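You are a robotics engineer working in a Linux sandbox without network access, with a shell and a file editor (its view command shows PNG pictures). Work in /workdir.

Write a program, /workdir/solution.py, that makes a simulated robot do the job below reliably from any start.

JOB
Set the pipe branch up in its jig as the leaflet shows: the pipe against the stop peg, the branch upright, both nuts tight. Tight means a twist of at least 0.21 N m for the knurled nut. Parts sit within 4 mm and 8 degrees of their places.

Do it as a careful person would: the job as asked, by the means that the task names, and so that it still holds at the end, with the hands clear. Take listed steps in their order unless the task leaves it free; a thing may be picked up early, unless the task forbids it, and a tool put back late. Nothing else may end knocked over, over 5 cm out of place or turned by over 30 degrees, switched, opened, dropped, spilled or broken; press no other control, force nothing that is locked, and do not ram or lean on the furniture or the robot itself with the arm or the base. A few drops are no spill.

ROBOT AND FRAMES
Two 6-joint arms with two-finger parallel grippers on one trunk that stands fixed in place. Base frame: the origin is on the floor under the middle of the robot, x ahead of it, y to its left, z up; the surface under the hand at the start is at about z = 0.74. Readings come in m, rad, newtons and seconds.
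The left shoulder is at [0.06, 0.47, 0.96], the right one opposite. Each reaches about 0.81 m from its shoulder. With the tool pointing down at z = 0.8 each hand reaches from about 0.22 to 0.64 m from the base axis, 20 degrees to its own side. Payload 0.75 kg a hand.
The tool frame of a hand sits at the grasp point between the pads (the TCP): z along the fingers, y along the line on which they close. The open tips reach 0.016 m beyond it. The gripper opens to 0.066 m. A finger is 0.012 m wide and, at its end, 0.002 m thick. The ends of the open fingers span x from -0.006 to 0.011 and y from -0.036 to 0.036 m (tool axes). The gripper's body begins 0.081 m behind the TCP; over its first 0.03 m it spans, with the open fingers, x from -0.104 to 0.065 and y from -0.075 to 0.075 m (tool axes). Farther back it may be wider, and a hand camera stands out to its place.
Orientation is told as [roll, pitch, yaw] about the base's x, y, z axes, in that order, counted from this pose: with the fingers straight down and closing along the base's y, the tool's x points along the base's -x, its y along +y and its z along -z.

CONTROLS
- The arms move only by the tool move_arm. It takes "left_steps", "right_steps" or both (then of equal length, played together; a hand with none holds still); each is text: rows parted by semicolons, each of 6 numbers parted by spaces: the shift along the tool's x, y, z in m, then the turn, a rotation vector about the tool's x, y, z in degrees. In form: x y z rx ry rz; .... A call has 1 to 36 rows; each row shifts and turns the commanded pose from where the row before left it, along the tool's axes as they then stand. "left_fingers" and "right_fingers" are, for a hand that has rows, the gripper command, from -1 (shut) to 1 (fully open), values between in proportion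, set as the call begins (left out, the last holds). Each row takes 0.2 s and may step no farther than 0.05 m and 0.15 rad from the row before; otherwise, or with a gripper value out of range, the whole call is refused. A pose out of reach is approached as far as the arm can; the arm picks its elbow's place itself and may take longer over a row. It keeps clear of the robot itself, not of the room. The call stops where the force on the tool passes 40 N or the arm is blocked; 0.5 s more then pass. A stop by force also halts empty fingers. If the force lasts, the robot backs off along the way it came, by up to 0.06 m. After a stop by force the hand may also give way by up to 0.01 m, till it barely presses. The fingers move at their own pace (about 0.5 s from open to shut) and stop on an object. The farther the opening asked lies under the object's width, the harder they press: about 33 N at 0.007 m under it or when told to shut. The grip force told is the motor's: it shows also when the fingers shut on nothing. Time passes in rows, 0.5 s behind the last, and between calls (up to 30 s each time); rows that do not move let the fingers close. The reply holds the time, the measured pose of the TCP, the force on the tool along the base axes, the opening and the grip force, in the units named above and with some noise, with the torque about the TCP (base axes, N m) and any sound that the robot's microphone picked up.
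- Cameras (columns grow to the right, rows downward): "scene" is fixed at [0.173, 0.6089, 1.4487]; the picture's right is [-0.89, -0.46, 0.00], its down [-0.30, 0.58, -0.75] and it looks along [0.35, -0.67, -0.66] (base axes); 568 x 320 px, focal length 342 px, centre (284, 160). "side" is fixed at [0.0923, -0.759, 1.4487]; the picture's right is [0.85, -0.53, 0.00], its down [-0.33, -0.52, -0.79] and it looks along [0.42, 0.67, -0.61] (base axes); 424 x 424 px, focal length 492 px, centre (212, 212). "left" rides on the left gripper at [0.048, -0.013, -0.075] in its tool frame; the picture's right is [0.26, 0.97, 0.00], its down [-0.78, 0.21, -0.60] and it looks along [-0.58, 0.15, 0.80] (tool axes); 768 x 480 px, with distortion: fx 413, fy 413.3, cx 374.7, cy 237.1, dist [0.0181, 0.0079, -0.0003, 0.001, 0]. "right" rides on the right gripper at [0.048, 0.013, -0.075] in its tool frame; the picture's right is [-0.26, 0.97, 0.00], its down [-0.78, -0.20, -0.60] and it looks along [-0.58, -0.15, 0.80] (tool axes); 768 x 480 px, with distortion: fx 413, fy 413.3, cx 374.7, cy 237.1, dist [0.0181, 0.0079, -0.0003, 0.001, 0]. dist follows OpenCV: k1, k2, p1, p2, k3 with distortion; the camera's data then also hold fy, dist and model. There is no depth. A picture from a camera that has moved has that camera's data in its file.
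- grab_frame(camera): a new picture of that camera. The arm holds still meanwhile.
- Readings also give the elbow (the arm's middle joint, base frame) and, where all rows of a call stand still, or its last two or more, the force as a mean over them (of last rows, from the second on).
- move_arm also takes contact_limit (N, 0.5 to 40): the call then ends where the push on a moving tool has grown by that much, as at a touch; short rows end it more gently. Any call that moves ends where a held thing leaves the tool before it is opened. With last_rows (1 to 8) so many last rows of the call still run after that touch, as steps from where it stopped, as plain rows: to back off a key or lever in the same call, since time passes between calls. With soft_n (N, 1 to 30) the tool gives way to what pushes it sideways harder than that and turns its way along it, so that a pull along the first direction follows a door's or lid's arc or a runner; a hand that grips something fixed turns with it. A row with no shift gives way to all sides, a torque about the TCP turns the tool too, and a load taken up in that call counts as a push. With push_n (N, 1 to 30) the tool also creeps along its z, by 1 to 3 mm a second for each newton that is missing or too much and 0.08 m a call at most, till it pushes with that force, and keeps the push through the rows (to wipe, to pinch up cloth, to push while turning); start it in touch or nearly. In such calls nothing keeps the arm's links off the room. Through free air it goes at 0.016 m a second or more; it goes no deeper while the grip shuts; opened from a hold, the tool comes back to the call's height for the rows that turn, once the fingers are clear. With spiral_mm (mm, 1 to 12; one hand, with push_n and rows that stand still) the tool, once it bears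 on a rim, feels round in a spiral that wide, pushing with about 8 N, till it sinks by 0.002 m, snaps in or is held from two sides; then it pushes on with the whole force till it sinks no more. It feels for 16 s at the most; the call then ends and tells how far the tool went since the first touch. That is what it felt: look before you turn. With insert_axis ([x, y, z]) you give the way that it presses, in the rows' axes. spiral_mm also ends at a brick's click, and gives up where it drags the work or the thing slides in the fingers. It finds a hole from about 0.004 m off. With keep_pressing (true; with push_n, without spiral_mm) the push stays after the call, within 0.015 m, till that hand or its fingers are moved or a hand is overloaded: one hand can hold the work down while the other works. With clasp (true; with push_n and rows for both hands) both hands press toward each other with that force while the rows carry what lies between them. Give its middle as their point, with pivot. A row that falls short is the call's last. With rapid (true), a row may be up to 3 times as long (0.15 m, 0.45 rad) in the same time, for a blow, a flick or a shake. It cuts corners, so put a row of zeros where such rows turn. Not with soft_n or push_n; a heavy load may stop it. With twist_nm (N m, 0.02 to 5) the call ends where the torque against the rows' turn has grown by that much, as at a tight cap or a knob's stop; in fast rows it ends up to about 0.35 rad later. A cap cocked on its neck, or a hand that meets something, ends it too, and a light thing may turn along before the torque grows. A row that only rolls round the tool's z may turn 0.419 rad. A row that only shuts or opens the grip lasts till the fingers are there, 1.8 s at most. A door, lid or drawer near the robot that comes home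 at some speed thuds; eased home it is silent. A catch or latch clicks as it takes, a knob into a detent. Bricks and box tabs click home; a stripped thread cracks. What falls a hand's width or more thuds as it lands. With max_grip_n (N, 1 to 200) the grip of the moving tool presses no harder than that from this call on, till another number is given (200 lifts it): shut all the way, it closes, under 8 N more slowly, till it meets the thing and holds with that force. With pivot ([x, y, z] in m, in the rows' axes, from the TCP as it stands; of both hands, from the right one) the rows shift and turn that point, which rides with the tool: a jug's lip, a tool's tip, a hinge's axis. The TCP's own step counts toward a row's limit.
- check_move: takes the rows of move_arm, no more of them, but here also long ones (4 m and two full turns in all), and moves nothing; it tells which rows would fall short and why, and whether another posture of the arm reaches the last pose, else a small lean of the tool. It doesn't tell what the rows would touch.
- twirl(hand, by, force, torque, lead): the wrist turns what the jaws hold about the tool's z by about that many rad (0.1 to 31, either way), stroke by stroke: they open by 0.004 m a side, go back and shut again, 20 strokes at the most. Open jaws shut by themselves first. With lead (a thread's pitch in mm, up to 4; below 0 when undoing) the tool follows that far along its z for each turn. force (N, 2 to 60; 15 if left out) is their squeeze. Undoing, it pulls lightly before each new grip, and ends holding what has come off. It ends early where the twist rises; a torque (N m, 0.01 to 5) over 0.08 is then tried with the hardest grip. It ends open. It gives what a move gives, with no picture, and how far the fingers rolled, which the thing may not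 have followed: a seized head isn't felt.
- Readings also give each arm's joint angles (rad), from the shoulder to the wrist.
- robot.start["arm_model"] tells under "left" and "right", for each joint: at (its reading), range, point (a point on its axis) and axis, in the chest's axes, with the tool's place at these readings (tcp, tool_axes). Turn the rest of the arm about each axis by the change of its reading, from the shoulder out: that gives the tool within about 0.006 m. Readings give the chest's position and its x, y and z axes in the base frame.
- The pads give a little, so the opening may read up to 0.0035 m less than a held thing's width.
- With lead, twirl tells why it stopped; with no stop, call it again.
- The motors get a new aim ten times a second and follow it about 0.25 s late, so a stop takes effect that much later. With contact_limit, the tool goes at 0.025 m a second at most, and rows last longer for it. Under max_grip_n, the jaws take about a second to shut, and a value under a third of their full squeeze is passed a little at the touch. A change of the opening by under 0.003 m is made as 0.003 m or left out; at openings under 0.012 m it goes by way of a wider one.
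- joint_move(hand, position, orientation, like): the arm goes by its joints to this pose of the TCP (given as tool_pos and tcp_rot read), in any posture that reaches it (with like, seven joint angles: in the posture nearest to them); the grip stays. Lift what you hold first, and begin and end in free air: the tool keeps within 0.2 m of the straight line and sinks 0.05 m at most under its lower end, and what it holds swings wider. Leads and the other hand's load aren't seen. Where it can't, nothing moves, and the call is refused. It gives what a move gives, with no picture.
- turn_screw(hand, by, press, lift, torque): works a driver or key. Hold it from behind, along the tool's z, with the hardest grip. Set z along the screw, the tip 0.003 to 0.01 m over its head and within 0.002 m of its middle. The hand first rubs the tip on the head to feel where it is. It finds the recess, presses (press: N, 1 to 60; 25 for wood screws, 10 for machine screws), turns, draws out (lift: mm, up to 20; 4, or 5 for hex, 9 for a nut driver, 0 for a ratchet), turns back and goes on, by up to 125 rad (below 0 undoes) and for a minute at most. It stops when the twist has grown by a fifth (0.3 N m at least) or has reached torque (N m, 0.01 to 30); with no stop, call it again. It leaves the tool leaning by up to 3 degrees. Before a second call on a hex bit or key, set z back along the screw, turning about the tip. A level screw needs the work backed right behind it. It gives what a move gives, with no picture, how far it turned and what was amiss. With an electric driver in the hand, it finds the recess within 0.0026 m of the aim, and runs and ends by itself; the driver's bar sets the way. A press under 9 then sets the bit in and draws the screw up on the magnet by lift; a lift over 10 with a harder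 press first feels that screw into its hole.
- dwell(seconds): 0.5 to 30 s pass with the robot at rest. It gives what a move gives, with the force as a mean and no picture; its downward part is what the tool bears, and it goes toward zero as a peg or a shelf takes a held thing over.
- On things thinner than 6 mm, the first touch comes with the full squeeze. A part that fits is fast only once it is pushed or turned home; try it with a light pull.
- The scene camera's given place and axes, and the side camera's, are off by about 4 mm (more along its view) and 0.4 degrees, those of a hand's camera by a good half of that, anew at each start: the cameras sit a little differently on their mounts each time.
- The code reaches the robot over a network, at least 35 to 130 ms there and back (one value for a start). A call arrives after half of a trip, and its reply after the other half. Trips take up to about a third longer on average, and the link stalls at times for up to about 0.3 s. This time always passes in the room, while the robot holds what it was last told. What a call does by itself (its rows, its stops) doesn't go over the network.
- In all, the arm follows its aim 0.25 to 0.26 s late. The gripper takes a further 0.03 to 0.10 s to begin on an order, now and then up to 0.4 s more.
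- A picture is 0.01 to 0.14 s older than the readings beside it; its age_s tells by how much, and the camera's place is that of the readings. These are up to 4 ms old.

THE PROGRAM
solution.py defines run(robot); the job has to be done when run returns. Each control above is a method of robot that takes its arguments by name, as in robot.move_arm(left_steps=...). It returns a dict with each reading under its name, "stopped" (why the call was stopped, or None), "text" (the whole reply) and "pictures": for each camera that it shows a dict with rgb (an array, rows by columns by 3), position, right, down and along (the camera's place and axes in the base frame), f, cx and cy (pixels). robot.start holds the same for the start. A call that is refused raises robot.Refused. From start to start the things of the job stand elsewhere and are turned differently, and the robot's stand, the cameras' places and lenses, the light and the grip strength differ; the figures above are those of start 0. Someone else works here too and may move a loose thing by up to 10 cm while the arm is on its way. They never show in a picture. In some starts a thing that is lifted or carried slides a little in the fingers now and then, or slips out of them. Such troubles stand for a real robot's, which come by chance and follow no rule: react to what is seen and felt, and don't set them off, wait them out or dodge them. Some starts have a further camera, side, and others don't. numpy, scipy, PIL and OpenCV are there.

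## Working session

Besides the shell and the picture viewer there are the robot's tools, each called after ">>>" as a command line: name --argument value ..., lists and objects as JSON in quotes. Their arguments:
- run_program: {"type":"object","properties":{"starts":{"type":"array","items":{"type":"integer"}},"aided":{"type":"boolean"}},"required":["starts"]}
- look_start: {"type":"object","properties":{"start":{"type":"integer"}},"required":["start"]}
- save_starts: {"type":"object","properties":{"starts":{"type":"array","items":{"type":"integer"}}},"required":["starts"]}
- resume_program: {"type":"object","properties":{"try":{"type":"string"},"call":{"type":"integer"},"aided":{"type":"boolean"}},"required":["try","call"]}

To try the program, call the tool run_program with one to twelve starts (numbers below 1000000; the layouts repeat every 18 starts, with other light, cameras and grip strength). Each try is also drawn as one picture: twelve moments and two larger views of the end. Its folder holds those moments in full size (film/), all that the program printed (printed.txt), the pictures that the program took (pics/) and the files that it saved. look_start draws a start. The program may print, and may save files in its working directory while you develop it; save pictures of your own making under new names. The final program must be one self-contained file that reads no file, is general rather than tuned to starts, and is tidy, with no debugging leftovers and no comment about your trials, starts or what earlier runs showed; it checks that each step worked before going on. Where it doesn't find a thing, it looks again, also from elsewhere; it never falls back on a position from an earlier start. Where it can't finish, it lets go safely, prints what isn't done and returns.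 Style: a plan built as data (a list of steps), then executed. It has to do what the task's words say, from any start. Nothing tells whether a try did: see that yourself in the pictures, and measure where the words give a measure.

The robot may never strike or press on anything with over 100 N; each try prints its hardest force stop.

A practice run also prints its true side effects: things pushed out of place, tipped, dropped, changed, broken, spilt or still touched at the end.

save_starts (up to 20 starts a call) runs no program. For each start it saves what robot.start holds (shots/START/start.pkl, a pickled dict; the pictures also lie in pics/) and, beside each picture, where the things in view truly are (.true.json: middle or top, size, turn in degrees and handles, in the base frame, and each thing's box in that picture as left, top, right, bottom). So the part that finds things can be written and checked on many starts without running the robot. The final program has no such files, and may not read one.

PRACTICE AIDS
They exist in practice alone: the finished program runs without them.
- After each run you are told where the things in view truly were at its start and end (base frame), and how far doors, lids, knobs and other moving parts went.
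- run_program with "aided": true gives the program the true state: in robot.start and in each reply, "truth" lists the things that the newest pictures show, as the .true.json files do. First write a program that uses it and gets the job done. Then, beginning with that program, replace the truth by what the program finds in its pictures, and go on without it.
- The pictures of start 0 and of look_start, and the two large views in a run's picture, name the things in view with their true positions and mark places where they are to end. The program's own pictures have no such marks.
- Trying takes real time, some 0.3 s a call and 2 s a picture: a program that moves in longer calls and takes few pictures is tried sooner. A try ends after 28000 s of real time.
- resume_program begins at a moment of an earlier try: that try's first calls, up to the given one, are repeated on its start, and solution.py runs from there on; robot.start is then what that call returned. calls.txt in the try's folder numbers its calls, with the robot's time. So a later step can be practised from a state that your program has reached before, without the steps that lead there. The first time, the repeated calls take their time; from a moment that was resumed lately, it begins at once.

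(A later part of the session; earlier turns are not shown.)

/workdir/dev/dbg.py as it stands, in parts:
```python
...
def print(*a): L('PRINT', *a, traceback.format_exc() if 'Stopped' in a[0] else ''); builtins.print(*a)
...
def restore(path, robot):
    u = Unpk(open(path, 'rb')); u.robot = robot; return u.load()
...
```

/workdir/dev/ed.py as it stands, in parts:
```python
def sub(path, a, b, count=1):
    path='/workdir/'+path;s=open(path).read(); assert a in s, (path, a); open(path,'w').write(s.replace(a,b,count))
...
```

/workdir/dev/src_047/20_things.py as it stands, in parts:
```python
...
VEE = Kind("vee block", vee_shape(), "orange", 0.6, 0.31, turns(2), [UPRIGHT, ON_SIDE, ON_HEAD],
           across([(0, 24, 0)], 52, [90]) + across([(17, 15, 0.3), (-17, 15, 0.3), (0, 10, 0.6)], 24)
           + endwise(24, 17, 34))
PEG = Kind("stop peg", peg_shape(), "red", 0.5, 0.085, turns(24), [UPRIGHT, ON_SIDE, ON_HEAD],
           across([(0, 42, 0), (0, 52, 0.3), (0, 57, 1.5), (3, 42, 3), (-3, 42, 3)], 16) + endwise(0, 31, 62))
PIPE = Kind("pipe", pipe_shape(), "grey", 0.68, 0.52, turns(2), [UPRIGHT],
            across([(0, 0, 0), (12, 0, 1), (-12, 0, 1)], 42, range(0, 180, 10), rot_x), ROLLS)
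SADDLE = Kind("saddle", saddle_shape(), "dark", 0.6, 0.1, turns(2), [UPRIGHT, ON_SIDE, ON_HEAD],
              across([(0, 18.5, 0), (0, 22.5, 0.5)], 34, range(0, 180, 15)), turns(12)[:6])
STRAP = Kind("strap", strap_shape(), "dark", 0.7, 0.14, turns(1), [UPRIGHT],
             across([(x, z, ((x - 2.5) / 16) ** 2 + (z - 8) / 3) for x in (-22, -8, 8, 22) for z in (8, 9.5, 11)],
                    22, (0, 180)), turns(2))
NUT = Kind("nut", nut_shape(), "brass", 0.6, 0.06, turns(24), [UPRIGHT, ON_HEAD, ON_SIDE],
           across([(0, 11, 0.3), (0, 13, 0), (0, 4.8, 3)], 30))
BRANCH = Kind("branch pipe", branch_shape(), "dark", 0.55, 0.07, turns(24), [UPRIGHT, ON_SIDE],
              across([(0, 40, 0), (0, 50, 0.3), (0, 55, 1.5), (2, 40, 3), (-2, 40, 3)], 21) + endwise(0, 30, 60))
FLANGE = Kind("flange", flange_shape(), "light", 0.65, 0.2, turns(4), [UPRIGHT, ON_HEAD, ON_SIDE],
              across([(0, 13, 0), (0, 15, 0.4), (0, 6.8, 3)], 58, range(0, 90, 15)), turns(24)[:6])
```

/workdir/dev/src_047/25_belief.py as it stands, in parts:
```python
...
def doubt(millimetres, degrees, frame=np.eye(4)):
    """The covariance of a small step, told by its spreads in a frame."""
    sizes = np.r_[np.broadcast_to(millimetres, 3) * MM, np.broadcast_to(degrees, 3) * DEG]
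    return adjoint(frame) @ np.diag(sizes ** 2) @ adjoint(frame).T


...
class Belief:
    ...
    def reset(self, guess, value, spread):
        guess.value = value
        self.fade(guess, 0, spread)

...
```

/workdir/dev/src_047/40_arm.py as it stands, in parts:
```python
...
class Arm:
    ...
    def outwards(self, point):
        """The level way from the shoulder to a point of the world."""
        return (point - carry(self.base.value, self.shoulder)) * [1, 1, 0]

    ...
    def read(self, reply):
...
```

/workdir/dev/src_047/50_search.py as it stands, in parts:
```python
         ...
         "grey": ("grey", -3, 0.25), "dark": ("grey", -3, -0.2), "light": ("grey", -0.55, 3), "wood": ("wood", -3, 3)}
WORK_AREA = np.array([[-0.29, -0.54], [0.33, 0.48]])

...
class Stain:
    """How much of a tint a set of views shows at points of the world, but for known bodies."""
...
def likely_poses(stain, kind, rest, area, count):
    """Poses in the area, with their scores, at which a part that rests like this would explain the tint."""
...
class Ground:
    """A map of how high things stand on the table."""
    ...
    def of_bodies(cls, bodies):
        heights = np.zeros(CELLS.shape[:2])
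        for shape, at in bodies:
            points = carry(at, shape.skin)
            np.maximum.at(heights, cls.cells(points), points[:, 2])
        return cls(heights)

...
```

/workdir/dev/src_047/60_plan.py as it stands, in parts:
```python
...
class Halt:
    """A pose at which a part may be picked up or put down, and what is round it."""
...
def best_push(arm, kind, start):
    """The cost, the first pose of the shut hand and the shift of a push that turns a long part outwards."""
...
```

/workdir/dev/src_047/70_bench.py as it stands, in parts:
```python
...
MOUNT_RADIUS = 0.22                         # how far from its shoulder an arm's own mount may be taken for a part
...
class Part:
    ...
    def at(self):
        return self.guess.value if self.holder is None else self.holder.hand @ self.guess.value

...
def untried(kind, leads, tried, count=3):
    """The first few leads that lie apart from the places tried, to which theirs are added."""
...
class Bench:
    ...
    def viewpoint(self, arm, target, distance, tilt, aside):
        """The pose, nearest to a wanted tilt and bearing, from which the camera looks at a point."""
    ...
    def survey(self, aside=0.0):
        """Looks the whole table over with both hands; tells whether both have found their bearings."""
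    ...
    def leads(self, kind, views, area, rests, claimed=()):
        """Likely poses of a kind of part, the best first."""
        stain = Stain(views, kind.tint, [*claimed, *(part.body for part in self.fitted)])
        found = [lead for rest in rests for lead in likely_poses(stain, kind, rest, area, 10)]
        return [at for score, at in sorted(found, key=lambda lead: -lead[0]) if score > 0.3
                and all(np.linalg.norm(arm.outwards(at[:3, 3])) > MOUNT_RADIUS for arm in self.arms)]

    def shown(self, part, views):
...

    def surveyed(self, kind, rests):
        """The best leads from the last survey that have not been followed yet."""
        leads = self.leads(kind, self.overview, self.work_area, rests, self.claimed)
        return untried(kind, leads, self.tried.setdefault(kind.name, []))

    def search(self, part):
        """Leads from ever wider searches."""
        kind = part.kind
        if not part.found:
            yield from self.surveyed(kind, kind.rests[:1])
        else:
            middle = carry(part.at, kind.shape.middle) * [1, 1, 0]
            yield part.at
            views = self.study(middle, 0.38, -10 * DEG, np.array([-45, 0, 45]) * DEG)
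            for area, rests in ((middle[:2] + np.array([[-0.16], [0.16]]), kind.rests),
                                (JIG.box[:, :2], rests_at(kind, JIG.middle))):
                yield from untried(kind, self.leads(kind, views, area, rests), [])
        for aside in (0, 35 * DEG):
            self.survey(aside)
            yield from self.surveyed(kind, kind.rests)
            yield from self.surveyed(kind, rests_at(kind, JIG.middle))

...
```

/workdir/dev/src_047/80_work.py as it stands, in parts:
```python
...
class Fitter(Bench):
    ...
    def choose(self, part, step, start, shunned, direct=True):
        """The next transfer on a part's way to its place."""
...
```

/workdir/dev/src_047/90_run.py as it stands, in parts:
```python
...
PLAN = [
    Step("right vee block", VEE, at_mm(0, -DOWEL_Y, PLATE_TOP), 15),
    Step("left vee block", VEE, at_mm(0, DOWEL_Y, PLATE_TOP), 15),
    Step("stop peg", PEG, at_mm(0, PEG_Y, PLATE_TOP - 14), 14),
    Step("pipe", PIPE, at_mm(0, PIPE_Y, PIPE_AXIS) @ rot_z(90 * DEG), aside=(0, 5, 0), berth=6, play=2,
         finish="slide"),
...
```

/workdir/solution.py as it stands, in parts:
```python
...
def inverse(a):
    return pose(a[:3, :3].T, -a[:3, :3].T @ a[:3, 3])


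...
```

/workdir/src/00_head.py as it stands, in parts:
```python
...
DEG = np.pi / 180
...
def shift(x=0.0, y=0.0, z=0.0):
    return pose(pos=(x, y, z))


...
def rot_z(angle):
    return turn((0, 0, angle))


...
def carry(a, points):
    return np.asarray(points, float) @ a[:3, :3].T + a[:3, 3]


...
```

View /workdir/v/m208.png

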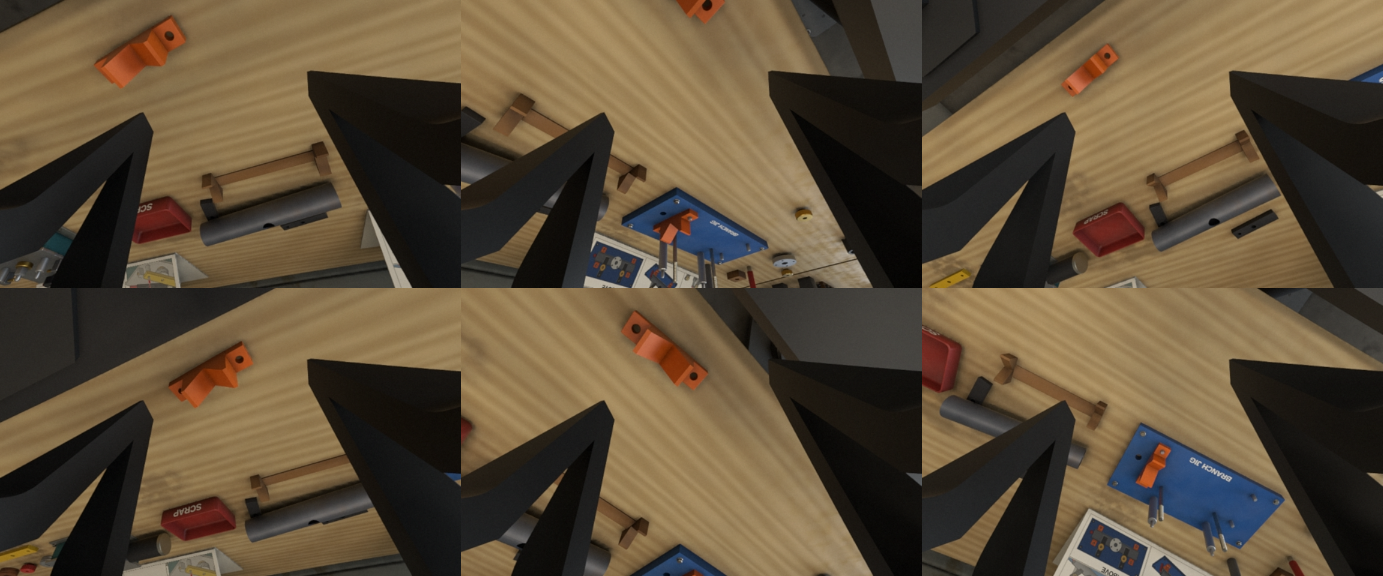

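```bash
cd /workdir; export OMP_NUM_THREADS=1; cat dev/st.py; cat dev/mk.py; ls runs/047_start118 | head -30; cat src/60_plan.py
```

```text
"""st.py RUNGLOB.. : in-hand error along/ across the line of sight near the jig, and sink stats"""
import sys,glob,re,pickle,numpy as np,collections
np.set_printoptions(precision=2,suppress=True,linewidth=200)
E=collections.defaultdict(list);S=collections.defaultdict(list)
for g in sys.argv[1:]:
  for d in sorted(glob.glob(f'/workdir/runs/{g}*')):
    try: M=pickle.load(open(d+'/marks.pkl','rb'))
    except Exception: continue
    by={}
    for m in M: by[m[0]]=m
    step=None;ins=False
    for l in open(d+'/log.txt'):
        w=l.split() or ['']
        if 'STEP' in l: step=re.search(r'STEP \d+ (?:right |left )?(.*) \(',l).group(1)
        if w[-1]=='INSERT': ins=True
        if w[-1] in('LET_GO','FREE_HAND'): ins=False
        if w[-1]=='SINK': n0=int(w[0])
        if 'SUNK' in l and ins:
            v=[float(x) for x in re.search(r'SUNK \[(.*?)\]',l).group(1).split()]
            S[step].append(f'{d[-2:].strip("t")}:{int(w[0])-n0}{"x" if v[2]>3 else ""}')
        if 'load True' in l and 'err' in l and ins:
            n=int(w[0]);m=by.get(n)
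            if m is None: continue
            e=np.array([float(x) for x in re.search(r'err \[(.*?)\]',l).group(1).split()])
            if np.abs(e).max()>5: continue
            cam=m[7];los=cam[:3,:3]@m[6][:3,3];los/=np.linalg.norm(los)
            E[step].append((d[-2:].strip('t'),m[1][0],e@los,*e,*los))
for k,v in E.items():
    a=np.array([x[2:] for x in v]);print(k,len(v),'los %.2f+-%.2f'%(a[:,0].mean(),a[:,0].std()),'xyz',a[:,1:4].mean(0),a[:,1:4].std(0))
    g=collections.defaultdict(list)
    for x in v: g[x[0]+x[1]].append(x[2:])
    print('    ',' '.join(f'{kk}:{np.mean(vv,0)[0]:.1f}/{np.hypot(*np.mean(vv,0)[1:3]):.1f}' for kk,vv in g.items()))
    print('     sinks',' '.join(S[k]))
#!/usr/bin/env python
"""mk.py [extra files or NAME=VALUE ...]: builds solution.py from src plus extra dev files / settings"""
import sys,glob
code=''.join(open(f).read() for f in sorted(glob.glob('/workdir/src/*.py')))
for f in sys.argv[1:]: code+='\n\n'+(f if '=' in f else open(f).read())+'\n'
open('/workdir/solution.py','w').write(code)
compile(code,'solution.py','exec')
print(len(code.splitlines()),'lines')
calls.txt
film
film.png
leads.pkl
log.txt
marks.pkl
pics
printed.txt
solution.py
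state0.pkl
state1.pkl
state10.pkl
state2.pkl
state3.pkl
state4.pkl
state5.pkl
state6.pkl
state7.pkl
state8.pkl
state9.pkl


# ---------------------------------------------------------------- choosing grips

STAND_OFF = 0.07        # how far the hand stands back from a grip when it looks
TRANSFER = 4.0          # the cost of picking a part up and putting it down


def opening_for(width):
    return min(width + 14 * MM, WIDEST)


def placed(poses, points):
    return points @ np.swapaxes(poses[:, :3, :3], 1, 2) + poses[:, None, :3, 3]


def crowding(hands, opening, known, seen):
    """The cost of the hand's nearness to known bodies and to whatever else was seen; infinite for a clash."""
    fingers, body = placed(hands, finger_points(opening)), placed(hands, HAND_POINTS)
    clash = (known.depth(fingers, 3 * MM) > -1.2 * MM) | (known.depth(body, 9 * MM) > -5 * MM)
    cost = np.where(clash, np.inf, 0)
    for ground, points, margin, above, weight in ((known, fingers, 6, 1, 1), (known, body, 21, 20, 1.5),
                                                  (seen, fingers, 0, 0, 3), (seen, fingers, 6, 0, 1),
                                                  (seen, body, 9, 5, 3), (seen, body, 21, 20, 1)):
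        cost += weight * np.clip((ground.depth(points, margin * MM) / MM + above) / (above + 10), 0, 1.5)
    return cost


def hand_costs(arm, hands, opening, mass, known, seen, rise, back=STAND_OFF):
    """What it costs to grip with the hand at each pose, from where it also has to rise and back off."""
    cost = np.full(len(hands), np.inf)
    tilt, roll = np.arccos(np.clip(-hands[:, 2, 2], -1, 1)), np.abs(np.arcsin(np.clip(hands[:, 2, 1], -1, 1)))
    open_ = np.flatnonzero((tilt < 58 * DEG) & (roll < 36 * DEG))
    hands = hands[open_]
    room = np.min([arm.room(h) for h in (hands, hands @ shift(z=-back), shift(z=rise) @ hands)], axis=0)
    open_, hands, room = open_[room > 0], hands[room > 0], room[room > 0]
    if len(open_):
        joints = arm.joints_for(hands)
        cost[open_] = ((tilt[open_] / (40 * DEG)) ** 2 + (roll[open_] / (22 * DEG)) ** 2
                       + 2 * np.clip(1 - room / 0.25, 0, 1) ** 2 + 0.15 * np.abs(joints[:, 5])
                       + 400 * np.maximum(0.016 - reserve(joints, mass), 0) + crowding(hands, opening, known, seen))
    return cost


@dataclass
class Halt:
    """A pose at which a part may be picked up or put down, and what is round it."""
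    at: np.ndarray
    known: Ground
    seen: Ground
    rise: float = 0.04
    sweep: int = 0          # through how many twins the hand has to turn on from there, clockwise
    cost: float = 0.0

    def grip_costs(self, arm, kind):
        """Costs by twin and grip."""
        hands = self.at @ kind.twins[:, None] @ kind.grips

        def costs(*clearances):
            out = np.empty(hands.shape[:2])
            for width in set(kind.widths):
                these = kind.widths == width
                out[:, these] = hand_costs(arm, hands[:, these].reshape(-1, 4, 4), opening_for(width), kind.mass,
                                           self.known, self.seen, *clearances).reshape(len(hands), -1)
            return out

        worst = costs(self.rise)
        if self.sweep:
            joints = arm.joints_for(hands)
            abrupt = np.abs(np.roll(joints, -1, axis=0) - joints).max(-1) > 0.9
            turning = np.where(abrupt, np.inf, costs(0.01, 0))
            worst = np.max([worst] + [np.roll(turning, k + 1, axis=0) for k in range(self.sweep)], axis=0)
        return worst + kind.costs / 2 + self.cost


@dataclass
class Transfer:
    """One arm takes a part by a grip, given in the part's frame, from one halt to another, where it lies at goal."""
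    arm: Arm
    grip: np.ndarray
    width: float
    start: Halt
    end: Halt
    goal: np.ndarray
    cost: float
    final: bool


def first_transfer(arms, kind, start, ends, between=(), shunned=(), direct=True):
    """The first move of the cheapest way from the halt start to one of the halts ends; None if there is no way."""
    halts, count = [*ends, *between], len(ends)
    taking = np.array([start.grip_costs(arm, kind) for arm in arms])
    giving = np.array([[halt.grip_costs(arm, kind) for arm in arms] for halt in halts], np.float32)
    for hand in shunned:
        apart = np.abs(start.at @ kind.twins[:, None] @ kind.grips - hand)
        taking += 2 * ((apart[..., :3, :3].max((2, 3)) < 0.3) & (apart[..., :3, 3].max(2) < 8 * MM))
    costs = giving.min(2)
    remaining = np.where(np.arange(len(halts)) < count, 0, np.inf)
    for _ in range(6):
        onward = (remaining[:, None, None] + costs).min(0)
        remaining[count:] = TRANSFER + (costs[count:] + onward).min((1, 2), initial=np.inf)
    remaining[:count] = 0 if direct else np.inf
    total = taking.min(1) + costs + remaining[:, None, None]
    if np.isinf(total.min()):
        return None
    halt, arm, grip = np.unravel_index(total.argmin(), total.shape)
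    taken, given = (kind.twins[c[arm, :, grip].argmin()] for c in (taking, giving[halt]))
    return Transfer(arms[arm], taken @ kind.grips[grip], kind.widths[grip], start, halts[halt],
                    halts[halt].at @ given @ inverse(taken), float(total.min()), final=halt < count)


def best_push(arm, kind, start):
    """The cost, the first pose of the shut hand and the shift of a push that turns a long part outwards."""
    out, (length, width) = arm.outwards(start.at[:3, 3]), kind.shape.box[1, :2]
    along, aside = (start.at[:3, k] * np.sign(start.at[:3, k] @ out) * [1, 1, 0] for k in (0, 1))
    poses = np.array([at_mm(z=1.8 + 5.3 * np.sin(t)) @ rot_z(np.arctan2(out[1], out[0]) + b) @ rot_y(-t) @ TOOL_DOWN
                      for t, b in np.array(list(product(range(0, 50, 3), range(-40, 41, 10)))) * DEG]) @ inverse(TIP)
    pushes = []
    for end, depth in product((1, -1), (30, 20)):
        hands = shift(*start.at[:3, 3] * [1, 1, 0] + end * (0.7 * length * along - (width + 12 * MM) * aside)) @ poses
        way = shift(*end * (depth + 7) * MM * aside)
        costs = sum(hand_costs(arm, h, 0, 0, start.known, start.seen, 0.02) for h in (hands, way @ hands))
        costs -= 4 * end * hands[:, :3, 2] @ aside + 0.3 * depth
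        pushes.append((costs.min(), hands[costs.argmin()], way))
    return min(pushes, key=lambda push: push[0])
```

```bash
cd /workdir; export OMP_NUM_THREADS=1; cat dev/lib.py | head -40; grep -l "restore" dev/t3*.py dev/t4*.py | tail -3; cat dev/t38.py | head -30
```

```text
import os,glob,pickle,json,sys,time
def load(upto='99'):
    code=''.join(open(f).read() for f in sorted(glob.glob('/workdir/src/*.py')) if f.split('/')[-1][:2]<=upto)
    open('/workdir/dev/built.py','w').write(code)
load()
sys.path.insert(0,'/workdir/dev')
from built import *
from mont import mont,zoom
np.set_printoptions(precision=2,suppress=True,linewidth=200)
def draw(pic,items,box=None,s=2,gamma=0.7):
    """items: list of (pixels,color)"""
    x0,y0,x1,y1=box or (0,0,*pic.size)
    x0=max(0,int(x0));y0=max(0,int(y0));x1=int(x1);y1=int(y1)
    c=cv2.resize(pic.rgb[y0:y1,x0:x1],None,fx=s,fy=s,interpolation=cv2.INTER_CUBIC)
    c=(255*(c/255.)**gamma).astype(np.uint8).copy()
    for px,col in items:
        for u,v in px:
            cv2.circle(c,(int(((u-x0+.5)*s-.5)*16),int(((v-y0+.5)*s-.5)*16)),int(16*(0.6 if s<3 else 1)),col,-1,cv2.LINE_AA,4)
    return c
def hmap(h,top=0.12):
    im=cv2.applyColorMap(np.clip(np.sqrt(h/top)*255,0,255).astype(np.uint8),cv2.COLORMAP_JET)[::-1,::-1,::-1].copy()
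    im[h[::-1,::-1]==0]=0
    return im
def runmarks(pattern,label):
    """(run, mark, file) of the last fit of that label in each picture"""
    for d in sorted(glob.glob(f'/workdir/runs/{pattern}*')):
        try: M=pickle.load(open(d+'/marks.pkl','rb'))
        except FileNotFoundError: continue
        G=[int(l.split()[0]) for l in open(d+'/calls.txt') if 'grab_frame' in l]
        F=sorted([f for f in glob.glob(d+'/pics/*.png') if '/000_' not in f],key=lambda f:int(f.split('/')[-1].split('_')[0]))
        FILE=dict(zip(G[::-1],F[::-1]))
        for m in {m[0]:m for m in M if m[2]==label}.values():
            if m[0] in FILE and len(m)>9: yield d.split('/')[-1],m,FILE[m[0]]
def markpic(m,f):
    j=json.load(open(f[:-4]+'.json'));j['rgb']=cv2.imread(f)[...,::-1].copy();p=Picture(j);p.cover(finger_hulls(m[8]),inverse(m[9]));return p
dev/t35.py
import sys,glob,pickle,re,numpy as np
sys.path.insert(0,'/workdir')
import solution as S
from solution import *
rows=[]
for d in sorted(glob.glob('/workdir/runs/03[5689]_start*')):
    try: leads=pickle.load(open(d+'/leads.pkl','rb'))
    except Exception: continue
    log=open(d+'/log.txt').read().splitlines()
    byn={l[0]:l for l in leads}
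    cur=None; grip=None
    seqs=[]
    for l in log:
        if 'STEP' in l: cur=[] if ' nut' in l else None; 
        if 'STEP' in l and cur is not None: seqs.append(cur)
        m=re.search(r'fingers 0 grip ([\d.]+)',l)
        if m: grip=float(m.group(1))
        m=re.match(r'\s*(\d+).*NUT circle 0->(-\d+) at (\S+) Mz (\S+) (None|stopped)',l)
        if m and cur is not None:
            n=int(m.group(1)); stopped=m.group(5)!='None'
            e=byn.get(n)
            if e is None: continue
            arm=Arm.__new__(Arm); arm.sign=1 if e[1]=='right' else -1; arm.shoulder=SHOULDER*[1,-arm.sign,1]
            tool=arm.forward(e[5]); r=tool[:3,3]-carry(tool,PINCH[:3,3])
            M=e[8][2]+np.cross(r,e[7])[2]
            cur.append((n,int(m.group(2)),float(m.group(3)),stopped,M,e[8][2],grip,e[1]))
    for s in seqs:
        if not s: continue
        full=[x for x in s if x[1]<-40 and not x[3]]
        base=np.median([x[4] for x in full]); sd=np.std([x[4] for x in full[:-3]])
```

```bash
cd /workdir; export OMP_NUM_THREADS=1; cat > dev/t47.py <<'EOF'
"""t47.py RUN… : scores of the leads near the mounts against the others; reach of the near strip"""
import sys,glob,os,types,io
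code=''.join(open(f).read() for f in sorted(glob.glob('/workdir/src/*.py')))+'\n'+open('/workdir/dev/dbg.py').read()
os.chdir('/tmp'); exec(code)
class R:
    Refused=Exception
for g in sys.argv[1:]:
  for d in sorted(glob.glob('/workdir/runs/'+g+'*')):
    f,k,n=restore(d+'/state0.pkl',R()); o=[]
    for kind in (VEE,PEG,PIPE,SADDLE,STRAP,NUT,BRANCH,FLANGE):
        st=Stain(f.overview,kind.tint)
        for tag,rests in (('',kind.rests[:1]),):
            L_=sorted([l for r in rests for l in likely_poses(st,kind,r,f.work_area,10)],key=lambda l:-l[0])
            rad=[min(np.linalg.norm(a.outwards(at[:3,3])) for a in f.arms) for s,at in L_]
            o.append(kind.name[:4]+' '+','.join(('%.0f'%(100*s))+('@%.0f'%(100*r) if r<0.22 else '') for (s,at),r in zip(L_,rad) if s>0.3))
    builtins.print(d.split('/')[-1],'ox%.2f'%-f.base.value[0,3],' | '.join(o),flush=True)
EOF
timeout 500 python dev/t47.py 047 046_start5 046_start62 039_start5 2>&1 | cut -c1-260
```

```text
047_start110 ox0.52 vee  60,60,57,55,51,51,50,50,41,37 | stop 59,59,57 | pipe 45,44,44,44,43,41,39,36,35,34 | sadd 59,59,32,32,31,31,30 | stra 56,55,54,53,46,43,43,39,37,32 | nut 75,75,75,75,75,74,74,74,74,74 | bran 62,62,61,56,56,42,37,36,34 | flan 57,39,34
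047_start118 ox0.52 vee  53,52,52,49,44,43,37,35,33 | stop 56,56 | pipe 57,57,52,49,46,45,44,42,41,41 | sadd 58,38,38,37,37,36,31,31,30 | stra 61,60,53,41,40,39,37,35,35,33@21 | nut 76,76,76,76,76,76,76,76,75 | bran 62,62,62,54,38,35,33,32,31 | flan 59,59,33,3
047_start120 ox0.47 vee  62,58,57,52,46,41,41,41,38,33 | stop 53,53,53 | pipe 56,56,56,53,48,48,45,43,40,38 | sadd 49,49,48,46,44,44,41,40,35,32 | stra 59,57,57,55,53,51,45@18,41@21,39@14,33 | nut 75,74,74,74,69,69,69,69 | bran 61,48,44@21,43,42,41,40,40,39@15
047_start131 ox0.52 vee  61,57,57,49,48,47,44,43,38,35 | stop 52,52 | pipe 47,40,39,37,36,35,34 | sadd 54,35,35,35,35,32,32,32,31 | stra 54,53,52,52,42,41,34,33@19,33@22,31 | nut 76,76,76,75,66,66,66,66,66,65 | bran 57,57,57,39,38,33,31,30 | flan 60,36@17,34
047_start134 ox0.53 vee  59,57,56,52,51,50,45,44,39,35 | stop 52,52 | pipe 56,56,46,46,42,40 | sadd 61,41,40,37,37,36,35,33 | stra 61,57,57,56,54,53,47,36,35,31@22 | nut 75,75,75,75,74,71,71,71,71,71 | bran 43,42,39,35,32,31,31,31,30 | flan 60,59,31,31
047_start51 ox0.48 vee  59,59,58,54,54,51,47,46,35,35 | stop 50 | pipe 55,48,47,44,39 | sadd 62,44,44,42,41,41,40@22,38,36,32 | stra 60,55,52,51,50,43@21,43@21,38@16,32,32 | nut 77,77,77,77,77,76,76,76,76,75 | bran 63@21,63@21,62,61,60,49,43,35@18,33,31 | flan
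047_start61 ox0.46 vee  60,58,58,55,48,45,45,40,37,33 | stop 56,55,55 | pipe 54,54,54,43,43,42,40,40,39,31 | sadd 47,47,44,44,43,41@18,36,32,31,31 | stra 62,58,56,43@20,42@20,39@19,38,37@16,37,33 | nut 72,72,72,71,71,70,70,70,69 | bran 66,65,50,48,45,43,41,41,
047_start63 ox0.52 vee  61,56,55,48,44,44,41,39,32,32 | stop 58,58 | pipe 52,44,43,42,42,41,41,37,34,33 | sadd 58,35,35,35,35,32 | stra 64,57,57,56,55,52,37,36@18,35,34@22 | nut 74,74,73,73,67,67,67,66 | bran 55,55,51,51,42,39,37,35,31 | flan 59,59,37
046_start51 ox0.48 vee  59,58,55,53,53,52,47,46,36,35 | stop 49 | pipe 47,43,41,40 | sadd 63,44,42,42,41,40@22,39,36,36,33 | stra 61,59,59,53,52,52,45@21,43,38@15,37@21 | nut 77,77,77,77,76,76,75 | bran 62@21,62,61,61,60,51,43,36@18,32,32 | flan 60,60,59,44,44
046_start52 ox0.48 vee  52,52,50,48,47,47,47,46,38,36 | stop 55,55,55 | pipe 53,51,50,50,49,46,45,44,40,39 | sadd 50,50,43,40,40,38,34,32 | stra 56,55,48,42,38,37@18,36,35,34@16,33@20 | nut 76,76,75,75,75,73,73,73,72 | bran 60,51,48,46,43@21,33@16,33,32@16,32,
046_start62 ox0.53 vee  58,56,56,55,53,52,50,41,39,36 | stop 55,55 | pipe 56,55,47,43,42,41,35,35 | sadd 60,41,41,39,37,36,35,33,32 | stra 62,61,60,60,60,52,48,41,38,33 | nut 75,74,74,74,74,74,74,73,73 | bran 48,42,38,35,34,34,32 | flan 60,60,60,31,31
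039_start55 ox0.53 vee  58,57,56,51,49,38,35,35,35,34 | stop 58,58,57 | pipe 55,55,55,55,47,46,43,43,42,37 | sadd 61,47,46,38,37,36,35,31,30,30 | stra 60,59,59,59,59,59,44,37,34,33 | nut 77,77,77,77,64,64,64,64 | bran 65,64,56,39,36,33,33,32,31 | flan 57,57,32
039_start56 ox0.52 vee  59,58,54,52,49,49,46,41,35,32 | stop 61,61,61 | pipe 49,48,44,43,41,41,39,38,35,33 | sadd 60,60,33,33,33,33 | stra 58,58,49,43,39,38,35,34@18,32,32 | nut 76,76,76,76,76,74,74,74,74,73 | bran 63,63,53,43,42,36,33,33,31 | flan 60,59,40,34
039_start57 ox0.52 vee  59,54,53,53,50,49,49,42,41,37 | stop 56,56,56 | pipe 53,50,50,49,46,45,45,43,40,38 | sadd 47,47,40,37,36,33,32,31,31 | stra 58,56,55,54,54,50,47,37,34@18 | nut 75,75,75,75,75,74,74,73,73 | bran 58,51,48,41,39,34,33,31 | flan 66,32,30,30
039_start58 ox0.51 vee  59,57,56,56,56,54,50,50,41,40 | stop 58,58,57 | pipe 58,56,56,52,50,50,47,46,39,38 | sadd 54,44,44,43,41,40,39,35,35,33 | stra 63,63,57,57,52,50,49,41,39,31 | nut 74,74,73,73,73,73,73,73,73 | bran 59,59,52,37,37,32 | flan 65,65,37,37,37
039_start59 ox0.51 vee  61,60,60,47,46,44,43,37,37,37 | stop 55,55 | pipe 41,40,40,37,36,35,35,34 | sadd 53,35,34,34,32,31,31,31 | stra 58,57,57,55,41,39,39,31,30 | nut 76,76,76,76,75,66,66,66,66,66 | bran 57,56,36,32,31,31,30 | flan 59,34,32@18
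```

```bash
cd /workdir/dev; export OMP_NUM_THREADS=1; python - <<'EOF'
from ed import *
p='src/70_bench.py'
sub(p,'''        """Likely poses of a kind of part, the best first."""
        stain = Stain(views, kind.tint, [*claimed, *(part.body for part in self.fitted)])
        found = [lead for rest in rests for lead in likely_poses(stain, kind, rest, area, 10)]
        return [at for score, at in sorted(found, key=lambda lead: -lead[0]) if score > 0.3
                and all(np.linalg.norm(arm.outwards(at[:3, 3])) > MOUNT_RADIUS for arm in self.arms)]
''','''        """Likely poses of a kind of part, the best first; those by an arm's own mount count for less."""
        stain = Stain(views, kind.tint, [*claimed, *(part.body for part in self.fitted)])
        found = [(score - 0.1 * any(np.linalg.norm(arm.outwards(at[:3, 3])) < MOUNT_RADIUS for arm in self.arms), at)
                 for rest in rests for score, at in likely_poses(stain, kind, rest, area, 10)]
        return [at for score, at in sorted(found, key=lambda lead: -lead[0]) if score > 0.3]
''')
sub(p,'''    def surveyed(self, kind, rests):
        """The best leads from the last survey that have not been followed yet."""
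        leads = self.leads(kind, self.overview, self.work_area, rests, self.claimed)
        return untried(kind, leads, self.tried.setdefault(kind.name, []))
''','''    def surveyed(self, kind, rests, count=3):
        """The best leads from the last survey that have not been followed yet."""
        leads = self.leads(kind, self.overview, self.work_area, rests, self.claimed)
        return untried(kind, leads, self.tried.setdefault(kind.name, []), count)
''')
sub(p,'''        for aside in (0, 35 * DEG):
            self.survey(aside)
            yield from self.surveyed(kind, kind.rests)
''','''        for aside, count in ((0, 3), (35 * DEG, 5), (-35 * DEG, 8)):
            self.survey(aside)
            yield from self.surveyed(kind, kind.rests, count)
''')
sub('src/50_search.py',"WORK_AREA = np.array([[-0.29, -0.54], [0.33, 0.48]])","WORK_AREA = np.array([[-0.32, -0.57], [0.35, 0.5]])")
EOF
cd ..; diff -r dev/src_047 src | grep -c '^[<>]'; cat > dev/t48.py <<'EOF'
"""t48.py RUN : can parts near the shoulder be viewed and taken?"""
import sys,glob,os,types,io
code=''.join(open(f).read() for f in sorted(glob.glob('/workdir/src/*.py')))+'\n'+open('/workdir/dev/dbg.py').read()
os.chdir('/tmp'); exec(code)
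class R:
    Refused=Exception
L=lambda *a:None
d='/workdir/runs/'+sys.argv[1]
for k,side in ((1,-1),(6,-1),(2,1),(4,1),(8,1),(9,1),(10,1)):
    f,_,n=restore(d+f'/state{k}.pkl',R()); step=PLAN[k]; f.steps={s.name:s for s in PLAN}; part=f.parts[step.name]; o=[]
    for x,y in ((0.256,0.388),(0.22,0.36),(0.24,0.46),(0.22,0.2)):
        r=''
        for h in (0,45,90,135) if part.kind in (VEE,STRAP) else (0,):
            p=carry(f.base.value,(x,side*y,0.74))*[1,1,0]
            at=shift(*p)@rot_z(h*DEG); f.belief.reset(part.guess,at,doubt(1,1))
            f.clutter=Ground.of_bodies([part.body])
            vc=min(max(f.viewpoint(a,p,0.26,10*DEG,b*DEG)[1] for b in (-35,35)) for a in f.arms)
            start=Halt(at,f.jig,Ground.of_bodies([]))
            t=f.choose(part,step,start,[])
            r+=' %s'%('%.0f'%t.cost if t else ('push' if part.kind in (VEE,STRAP) and np.isfinite(best_push(min(f.arms,key=lambda a:np.linalg.norm(a.outwards(p))),part.kind,start)[0]) else 'NONE'))
        o.append(f'({x},{y}) v{vc:.1f}{r}')
    builtins.print(step.name,' | '.join(o),flush=True)
EOF
timeout 550 python dev/t48.py 047_start118 2>&1 | cut -c1-220
```

```text
20
left vee block (0.256,0.388) v0.1 8 8 8 8 | (0.22,0.36) v0.1 8 9 8 9 | (0.24,0.46) v0.2 8 8 8 8 | (0.22,0.2) v0.1 8 9 8 9
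left strap (0.256,0.388) v0.1 9 9 11 9 | (0.22,0.36) v0.1 10 11 NONE 11 | (0.24,0.46) v0.2 9 10 NONE 10 | (0.22,0.2) v0.1 10 11 NONE 11
stop peg (0.256,0.388) v0.1 5 | (0.22,0.36) v0.2 6 | (0.24,0.46) v0.2 6 | (0.22,0.2) v0.1 6
saddle (0.256,0.388) v0.1 2 | (0.22,0.36) v0.2 2 | (0.24,0.46) v0.2 2 | (0.22,0.2) v0.1 2
left nut (0.256,0.388) v0.1 2 | (0.22,0.36) v0.2 2 | (0.24,0.46) v0.2 2 | (0.22,0.2) v0.1 2
branch pipe (0.256,0.388) v0.1 2 | (0.22,0.36) v0.2 2 | (0.24,0.46) v0.2 2 | (0.22,0.2) v0.1 1
flange (0.256,0.388) v0.1 3 | (0.22,0.36) v0.2 3 | (0.24,0.46) v0.2 3 | (0.22,0.2) v0.1 3
```

```bash
cd /workdir; export OMP_NUM_THREADS=1; cat > dev/t49.py <<'EOF'
"""t49.py SRC RUN… : first leads for each kind"""
import sys,glob,os
code=''.join(open(f).read() for f in sorted(glob.glob('/workdir/'+sys.argv[1]+'/*.py')))+'\n'+open('/workdir/dev/dbg.py').read()
os.chdir('/tmp'); exec(code)
class R:
    Refused=Exception
L=lambda *a:None
for g in sys.argv[2:]:
  for d in sorted(glob.glob('/workdir/runs/'+g+'*')):
    f,k,n=restore(d+'/state0.pkl',R()); o=[]
    for kind in (VEE,PEG,PIPE,SADDLE,STRAP,NUT,BRANCH,FLANGE):
        f.tried={}
        o.append(kind.name[:3]+' '+' '.join('%d,%d'%tuple((carry(inverse(f.base.value)@l,kind.shape.middle)[:2]*100).round()) for l in list(f.surveyed(kind,kind.rests[:1]))[:1+(kind in (VEE,STRAP,NUT))]))
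    builtins.print(d.split('/')[-1][4:],'|'.join(o),flush=True)
EOF
(timeout 400 python dev/t49.py dev/src_047 047 046_start52 039_start5 > /tmp/a.txt 2>&1 &  timeout 400 python dev/t49.py src 047 046_start52 039_start5 > /tmp/b.txt 2>&1; wait); paste -d'\n' /tmp/a.txt /tmp/b.txt | cut -c1-170; python dev/mk.py; awk 'length>120{print FNR": "length}' solution.py; md5sum solution.py
```

```text
start110 vee 56,-35 39,-40|sto 61,26|pip 49,-37|sad 41,0|str 58,-24 41,-32|nut 58,34 55,24|bra 68,21|fla 33,22
start110 vee 56,-35 39,-40|sto 61,26|pip 49,-33|sad 41,0|str 58,-24 43,-32|nut 58,34 55,24|bra 68,21|fla 33,22
start118 vee 32,-11 30,-32|sto 57,26|pip 58,-35|sad 31,27|str 66,-29 57,-45|nut 51,36 34,7|bra 65,17|fla 47,26
start118 vee 32,-11 30,-32|sto 57,26|pip 58,-35|sad 31,27|str 66,-29 57,-44|nut 51,36 34,7|bra 65,17|fla 47,26
start120 vee 68,-47 31,-10|sto 48,24|pip 53,-32|sad 71,26|str 28,-24 57,-39|nut 36,16 38,26|bra 53,20|fla 47,31
start120 vee 68,-47 31,-10|sto 48,24|pip 53,-32|sad 71,26|str 57,-39 28,-24|nut 36,16 38,26|bra 53,20|fla 47,31
start131 vee 40,3 32,2|sto 64,27|pip 46,-29|sad 31,22|str 71,-26 55,-32|nut 41,17 60,27|bra 31,22|fla 48,38
start131 vee 40,3 32,2|sto 64,27|pip 46,-29|sad 31,22|str 71,-26 55,-32|nut 41,17 60,27|bra 31,22|fla 48,38
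start134 vee 69,-31 35,-5|sto 55,22|pip 50,-37|sad 40,23|str 35,-17 76,-33|nut 33,7 49,36|bra 51,28|fla 58,37
start134 vee 69,-31 35,-5|sto 55,22|pip 52,-36|sad 40,23|str 35,-17 76,-33|nut 33,7 49,36|bra 40,23|fla 58,37
start51 vee 56,-40 60,-26|sto 51,9|pip 36,-40|sad 34,-11|str 64,-47 27,-36|nut 40,14 27,0|bra 29,-33|fla 48,17
start51 vee 56,-40 60,-26|sto 51,9|pip 34,-45|sad 63,-49|str 64,-47 27,-36|nut 40,14 27,0|bra 29,-33|fla 33,-50
start61 vee 59,-28 34,-7|sto 51,19|pip 43,-44|sad 60,9|str 52,-36 34,-41|nut 34,25 26,1|bra 60,9|fla 70,18
start61 vee 59,-28 34,-7|sto 51,19|pip 43,-44|sad 60,9|str 51,-36 34,-41|nut 34,25 26,1|bra 60,9|fla 70,18
start63 vee 71,-37 40,-29|sto 58,22|pip 50,-32|sad 36,2|str 40,-15 57,-26|nut 53,37 41,10|bra 48,27|fla 38,28
start63 vee 71,-37 40,-29|sto 58,22|pip 50,-32|sad 36,2|str 40,-15 57,-26|nut 53,37 41,10|bra 48,27|fla 38,28
start52 vee 50,-39 35,-15|sto 69,30|pip 44,-39|sad 61,9|str 30,-36 43,-24|nut 47,22 53,28|bra 29,-38|fla 28,21
start52 vee 35,-15 50,-39|sto 69,30|pip 44,-38|sad 61,9|str 30,-36 43,-24|nut 47,22 53,28|bra 29,-38|fla 28,21
start55 vee 55,-25 62,-29|sto 59,23|pip 54,-40|sad 38,-9|str 41,-23 75,-35|nut 33,8 42,7|bra 64,14|fla 72,25
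start55 vee 55,-25 62,-29|sto 59,23|pip 54,-40|sad 38,-9|str 41,-23 75,-35|nut 33,8 42,7|bra 64,14|fla 72,25
start56 vee 56,-35 39,-40|sto 61,26|pip 49,-33|sad 41,0|str 58,-24 42,-32|nut 58,34 55,24|bra 68,21|fla 33,22
start56 vee 56,-35 39,-40|sto 61,26|pip 49,-33|sad 60,50|str 58,-24 42,-32|nut 58,34 55,24|bra 68,21|fla 33,22
start57 vee 68,-28 37,-19|sto 59,18|pip 49,-33|sad 67,15|str 34,-6 55,-21|nut 54,29 33,19|bra 54,22|fla 39,7
start57 vee 68,-28 37,-19|sto 59,18|pip 49,-37|sad 67,15|str 34,-6 55,-21|nut 54,29 33,19|bra 54,22|fla 39,7
start58 vee 58,-32 72,-32|sto 58,25|pip 40,-19|sad 51,27|str 65,-15 71,-44|nut 34,29 57,32|bra 64,14|fla 36,11
start58 vee 58,-32 72,-32|sto 58,25|pip 40,-20|sad 52,27|str 65,-15 71,-44|nut 34,29 57,32|bra 64,14|fla 36,11
start59 vee 40,3 32,2|sto 64,27|pip 42,-28|sad 31,22|str 71,-26 55,-31|nut 40,17 60,26|bra 31,22|fla 48,38
start59 vee 40,3 32,2|sto 64,27|pip 46,-28|sad 31,22|str 71,-26 55,-31|nut 40,17 60,26|bra 31,22|fla 47,38
2314 lines
7f9e7d2c8d0e9573f4256cf4e31c4d5f  solution.py
```

```bash
cd /workdir; export OMP_NUM_THREADS=1; cp dev/src_047/50_search.py src/50_search.py; timeout 400 python dev/t49.py src 047 046_start52 039_start5 > /tmp/b.txt 2>&1; diff /tmp/a.txt /tmp/b.txt | cut -c1-170; wc -l /tmp/b.txt; python dev/mk.py; diff dev/solution_048.py solution.py; awk 'length>120{print FNR": "length}' solution.py; md5sum solution.py; cp solution.py dev/solution_049.py
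```

```text
14 /tmp/b.txt
2314 lines
1715c1715
<         """Likely poses of a kind of part, the best first."""
---
>         """Likely poses of a kind of part, the best first; those by an arm's own mount count for less."""
1717,1719c1717,1719
<         found = [lead for rest in rests for lead in likely_poses(stain, kind, rest, area, 10)]
<         return [at for score, at in sorted(found, key=lambda lead: -lead[0]) if score > 0.3
<                 and all(np.linalg.norm(arm.outwards(at[:3, 3])) > MOUNT_RADIUS for arm in self.arms)]
---
>         found = [(score - 0.1 * any(np.linalg.norm(arm.outwards(at[:3, 3])) < MOUNT_RADIUS for arm in self.arms), at)
>                  for rest in rests for score, at in likely_poses(stain, kind, rest, area, 10)]
>         return [at for score, at in sorted(found, key=lambda lead: -lead[0]) if score > 0.3]
1781c1781
<     def surveyed(self, kind, rests):
---
>     def surveyed(self, kind, rests, count=3):
1784c1784
<         return untried(kind, leads, self.tried.setdefault(kind.name, []))
---
>         return untried(kind, leads, self.tried.setdefault(kind.name, []), count)
1798c1798
<         for aside in (0, 35 * DEG):
---
>         for aside, count in ((0, 3), (35 * DEG, 5), (-35 * DEG, 8)):
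1800c1800
<             yield from self.surveyed(kind, kind.rests)
---
>             yield from self.surveyed(kind, kind.rests, count)
868cd56eac61054ad516eb276a39bda2  solution.py
```

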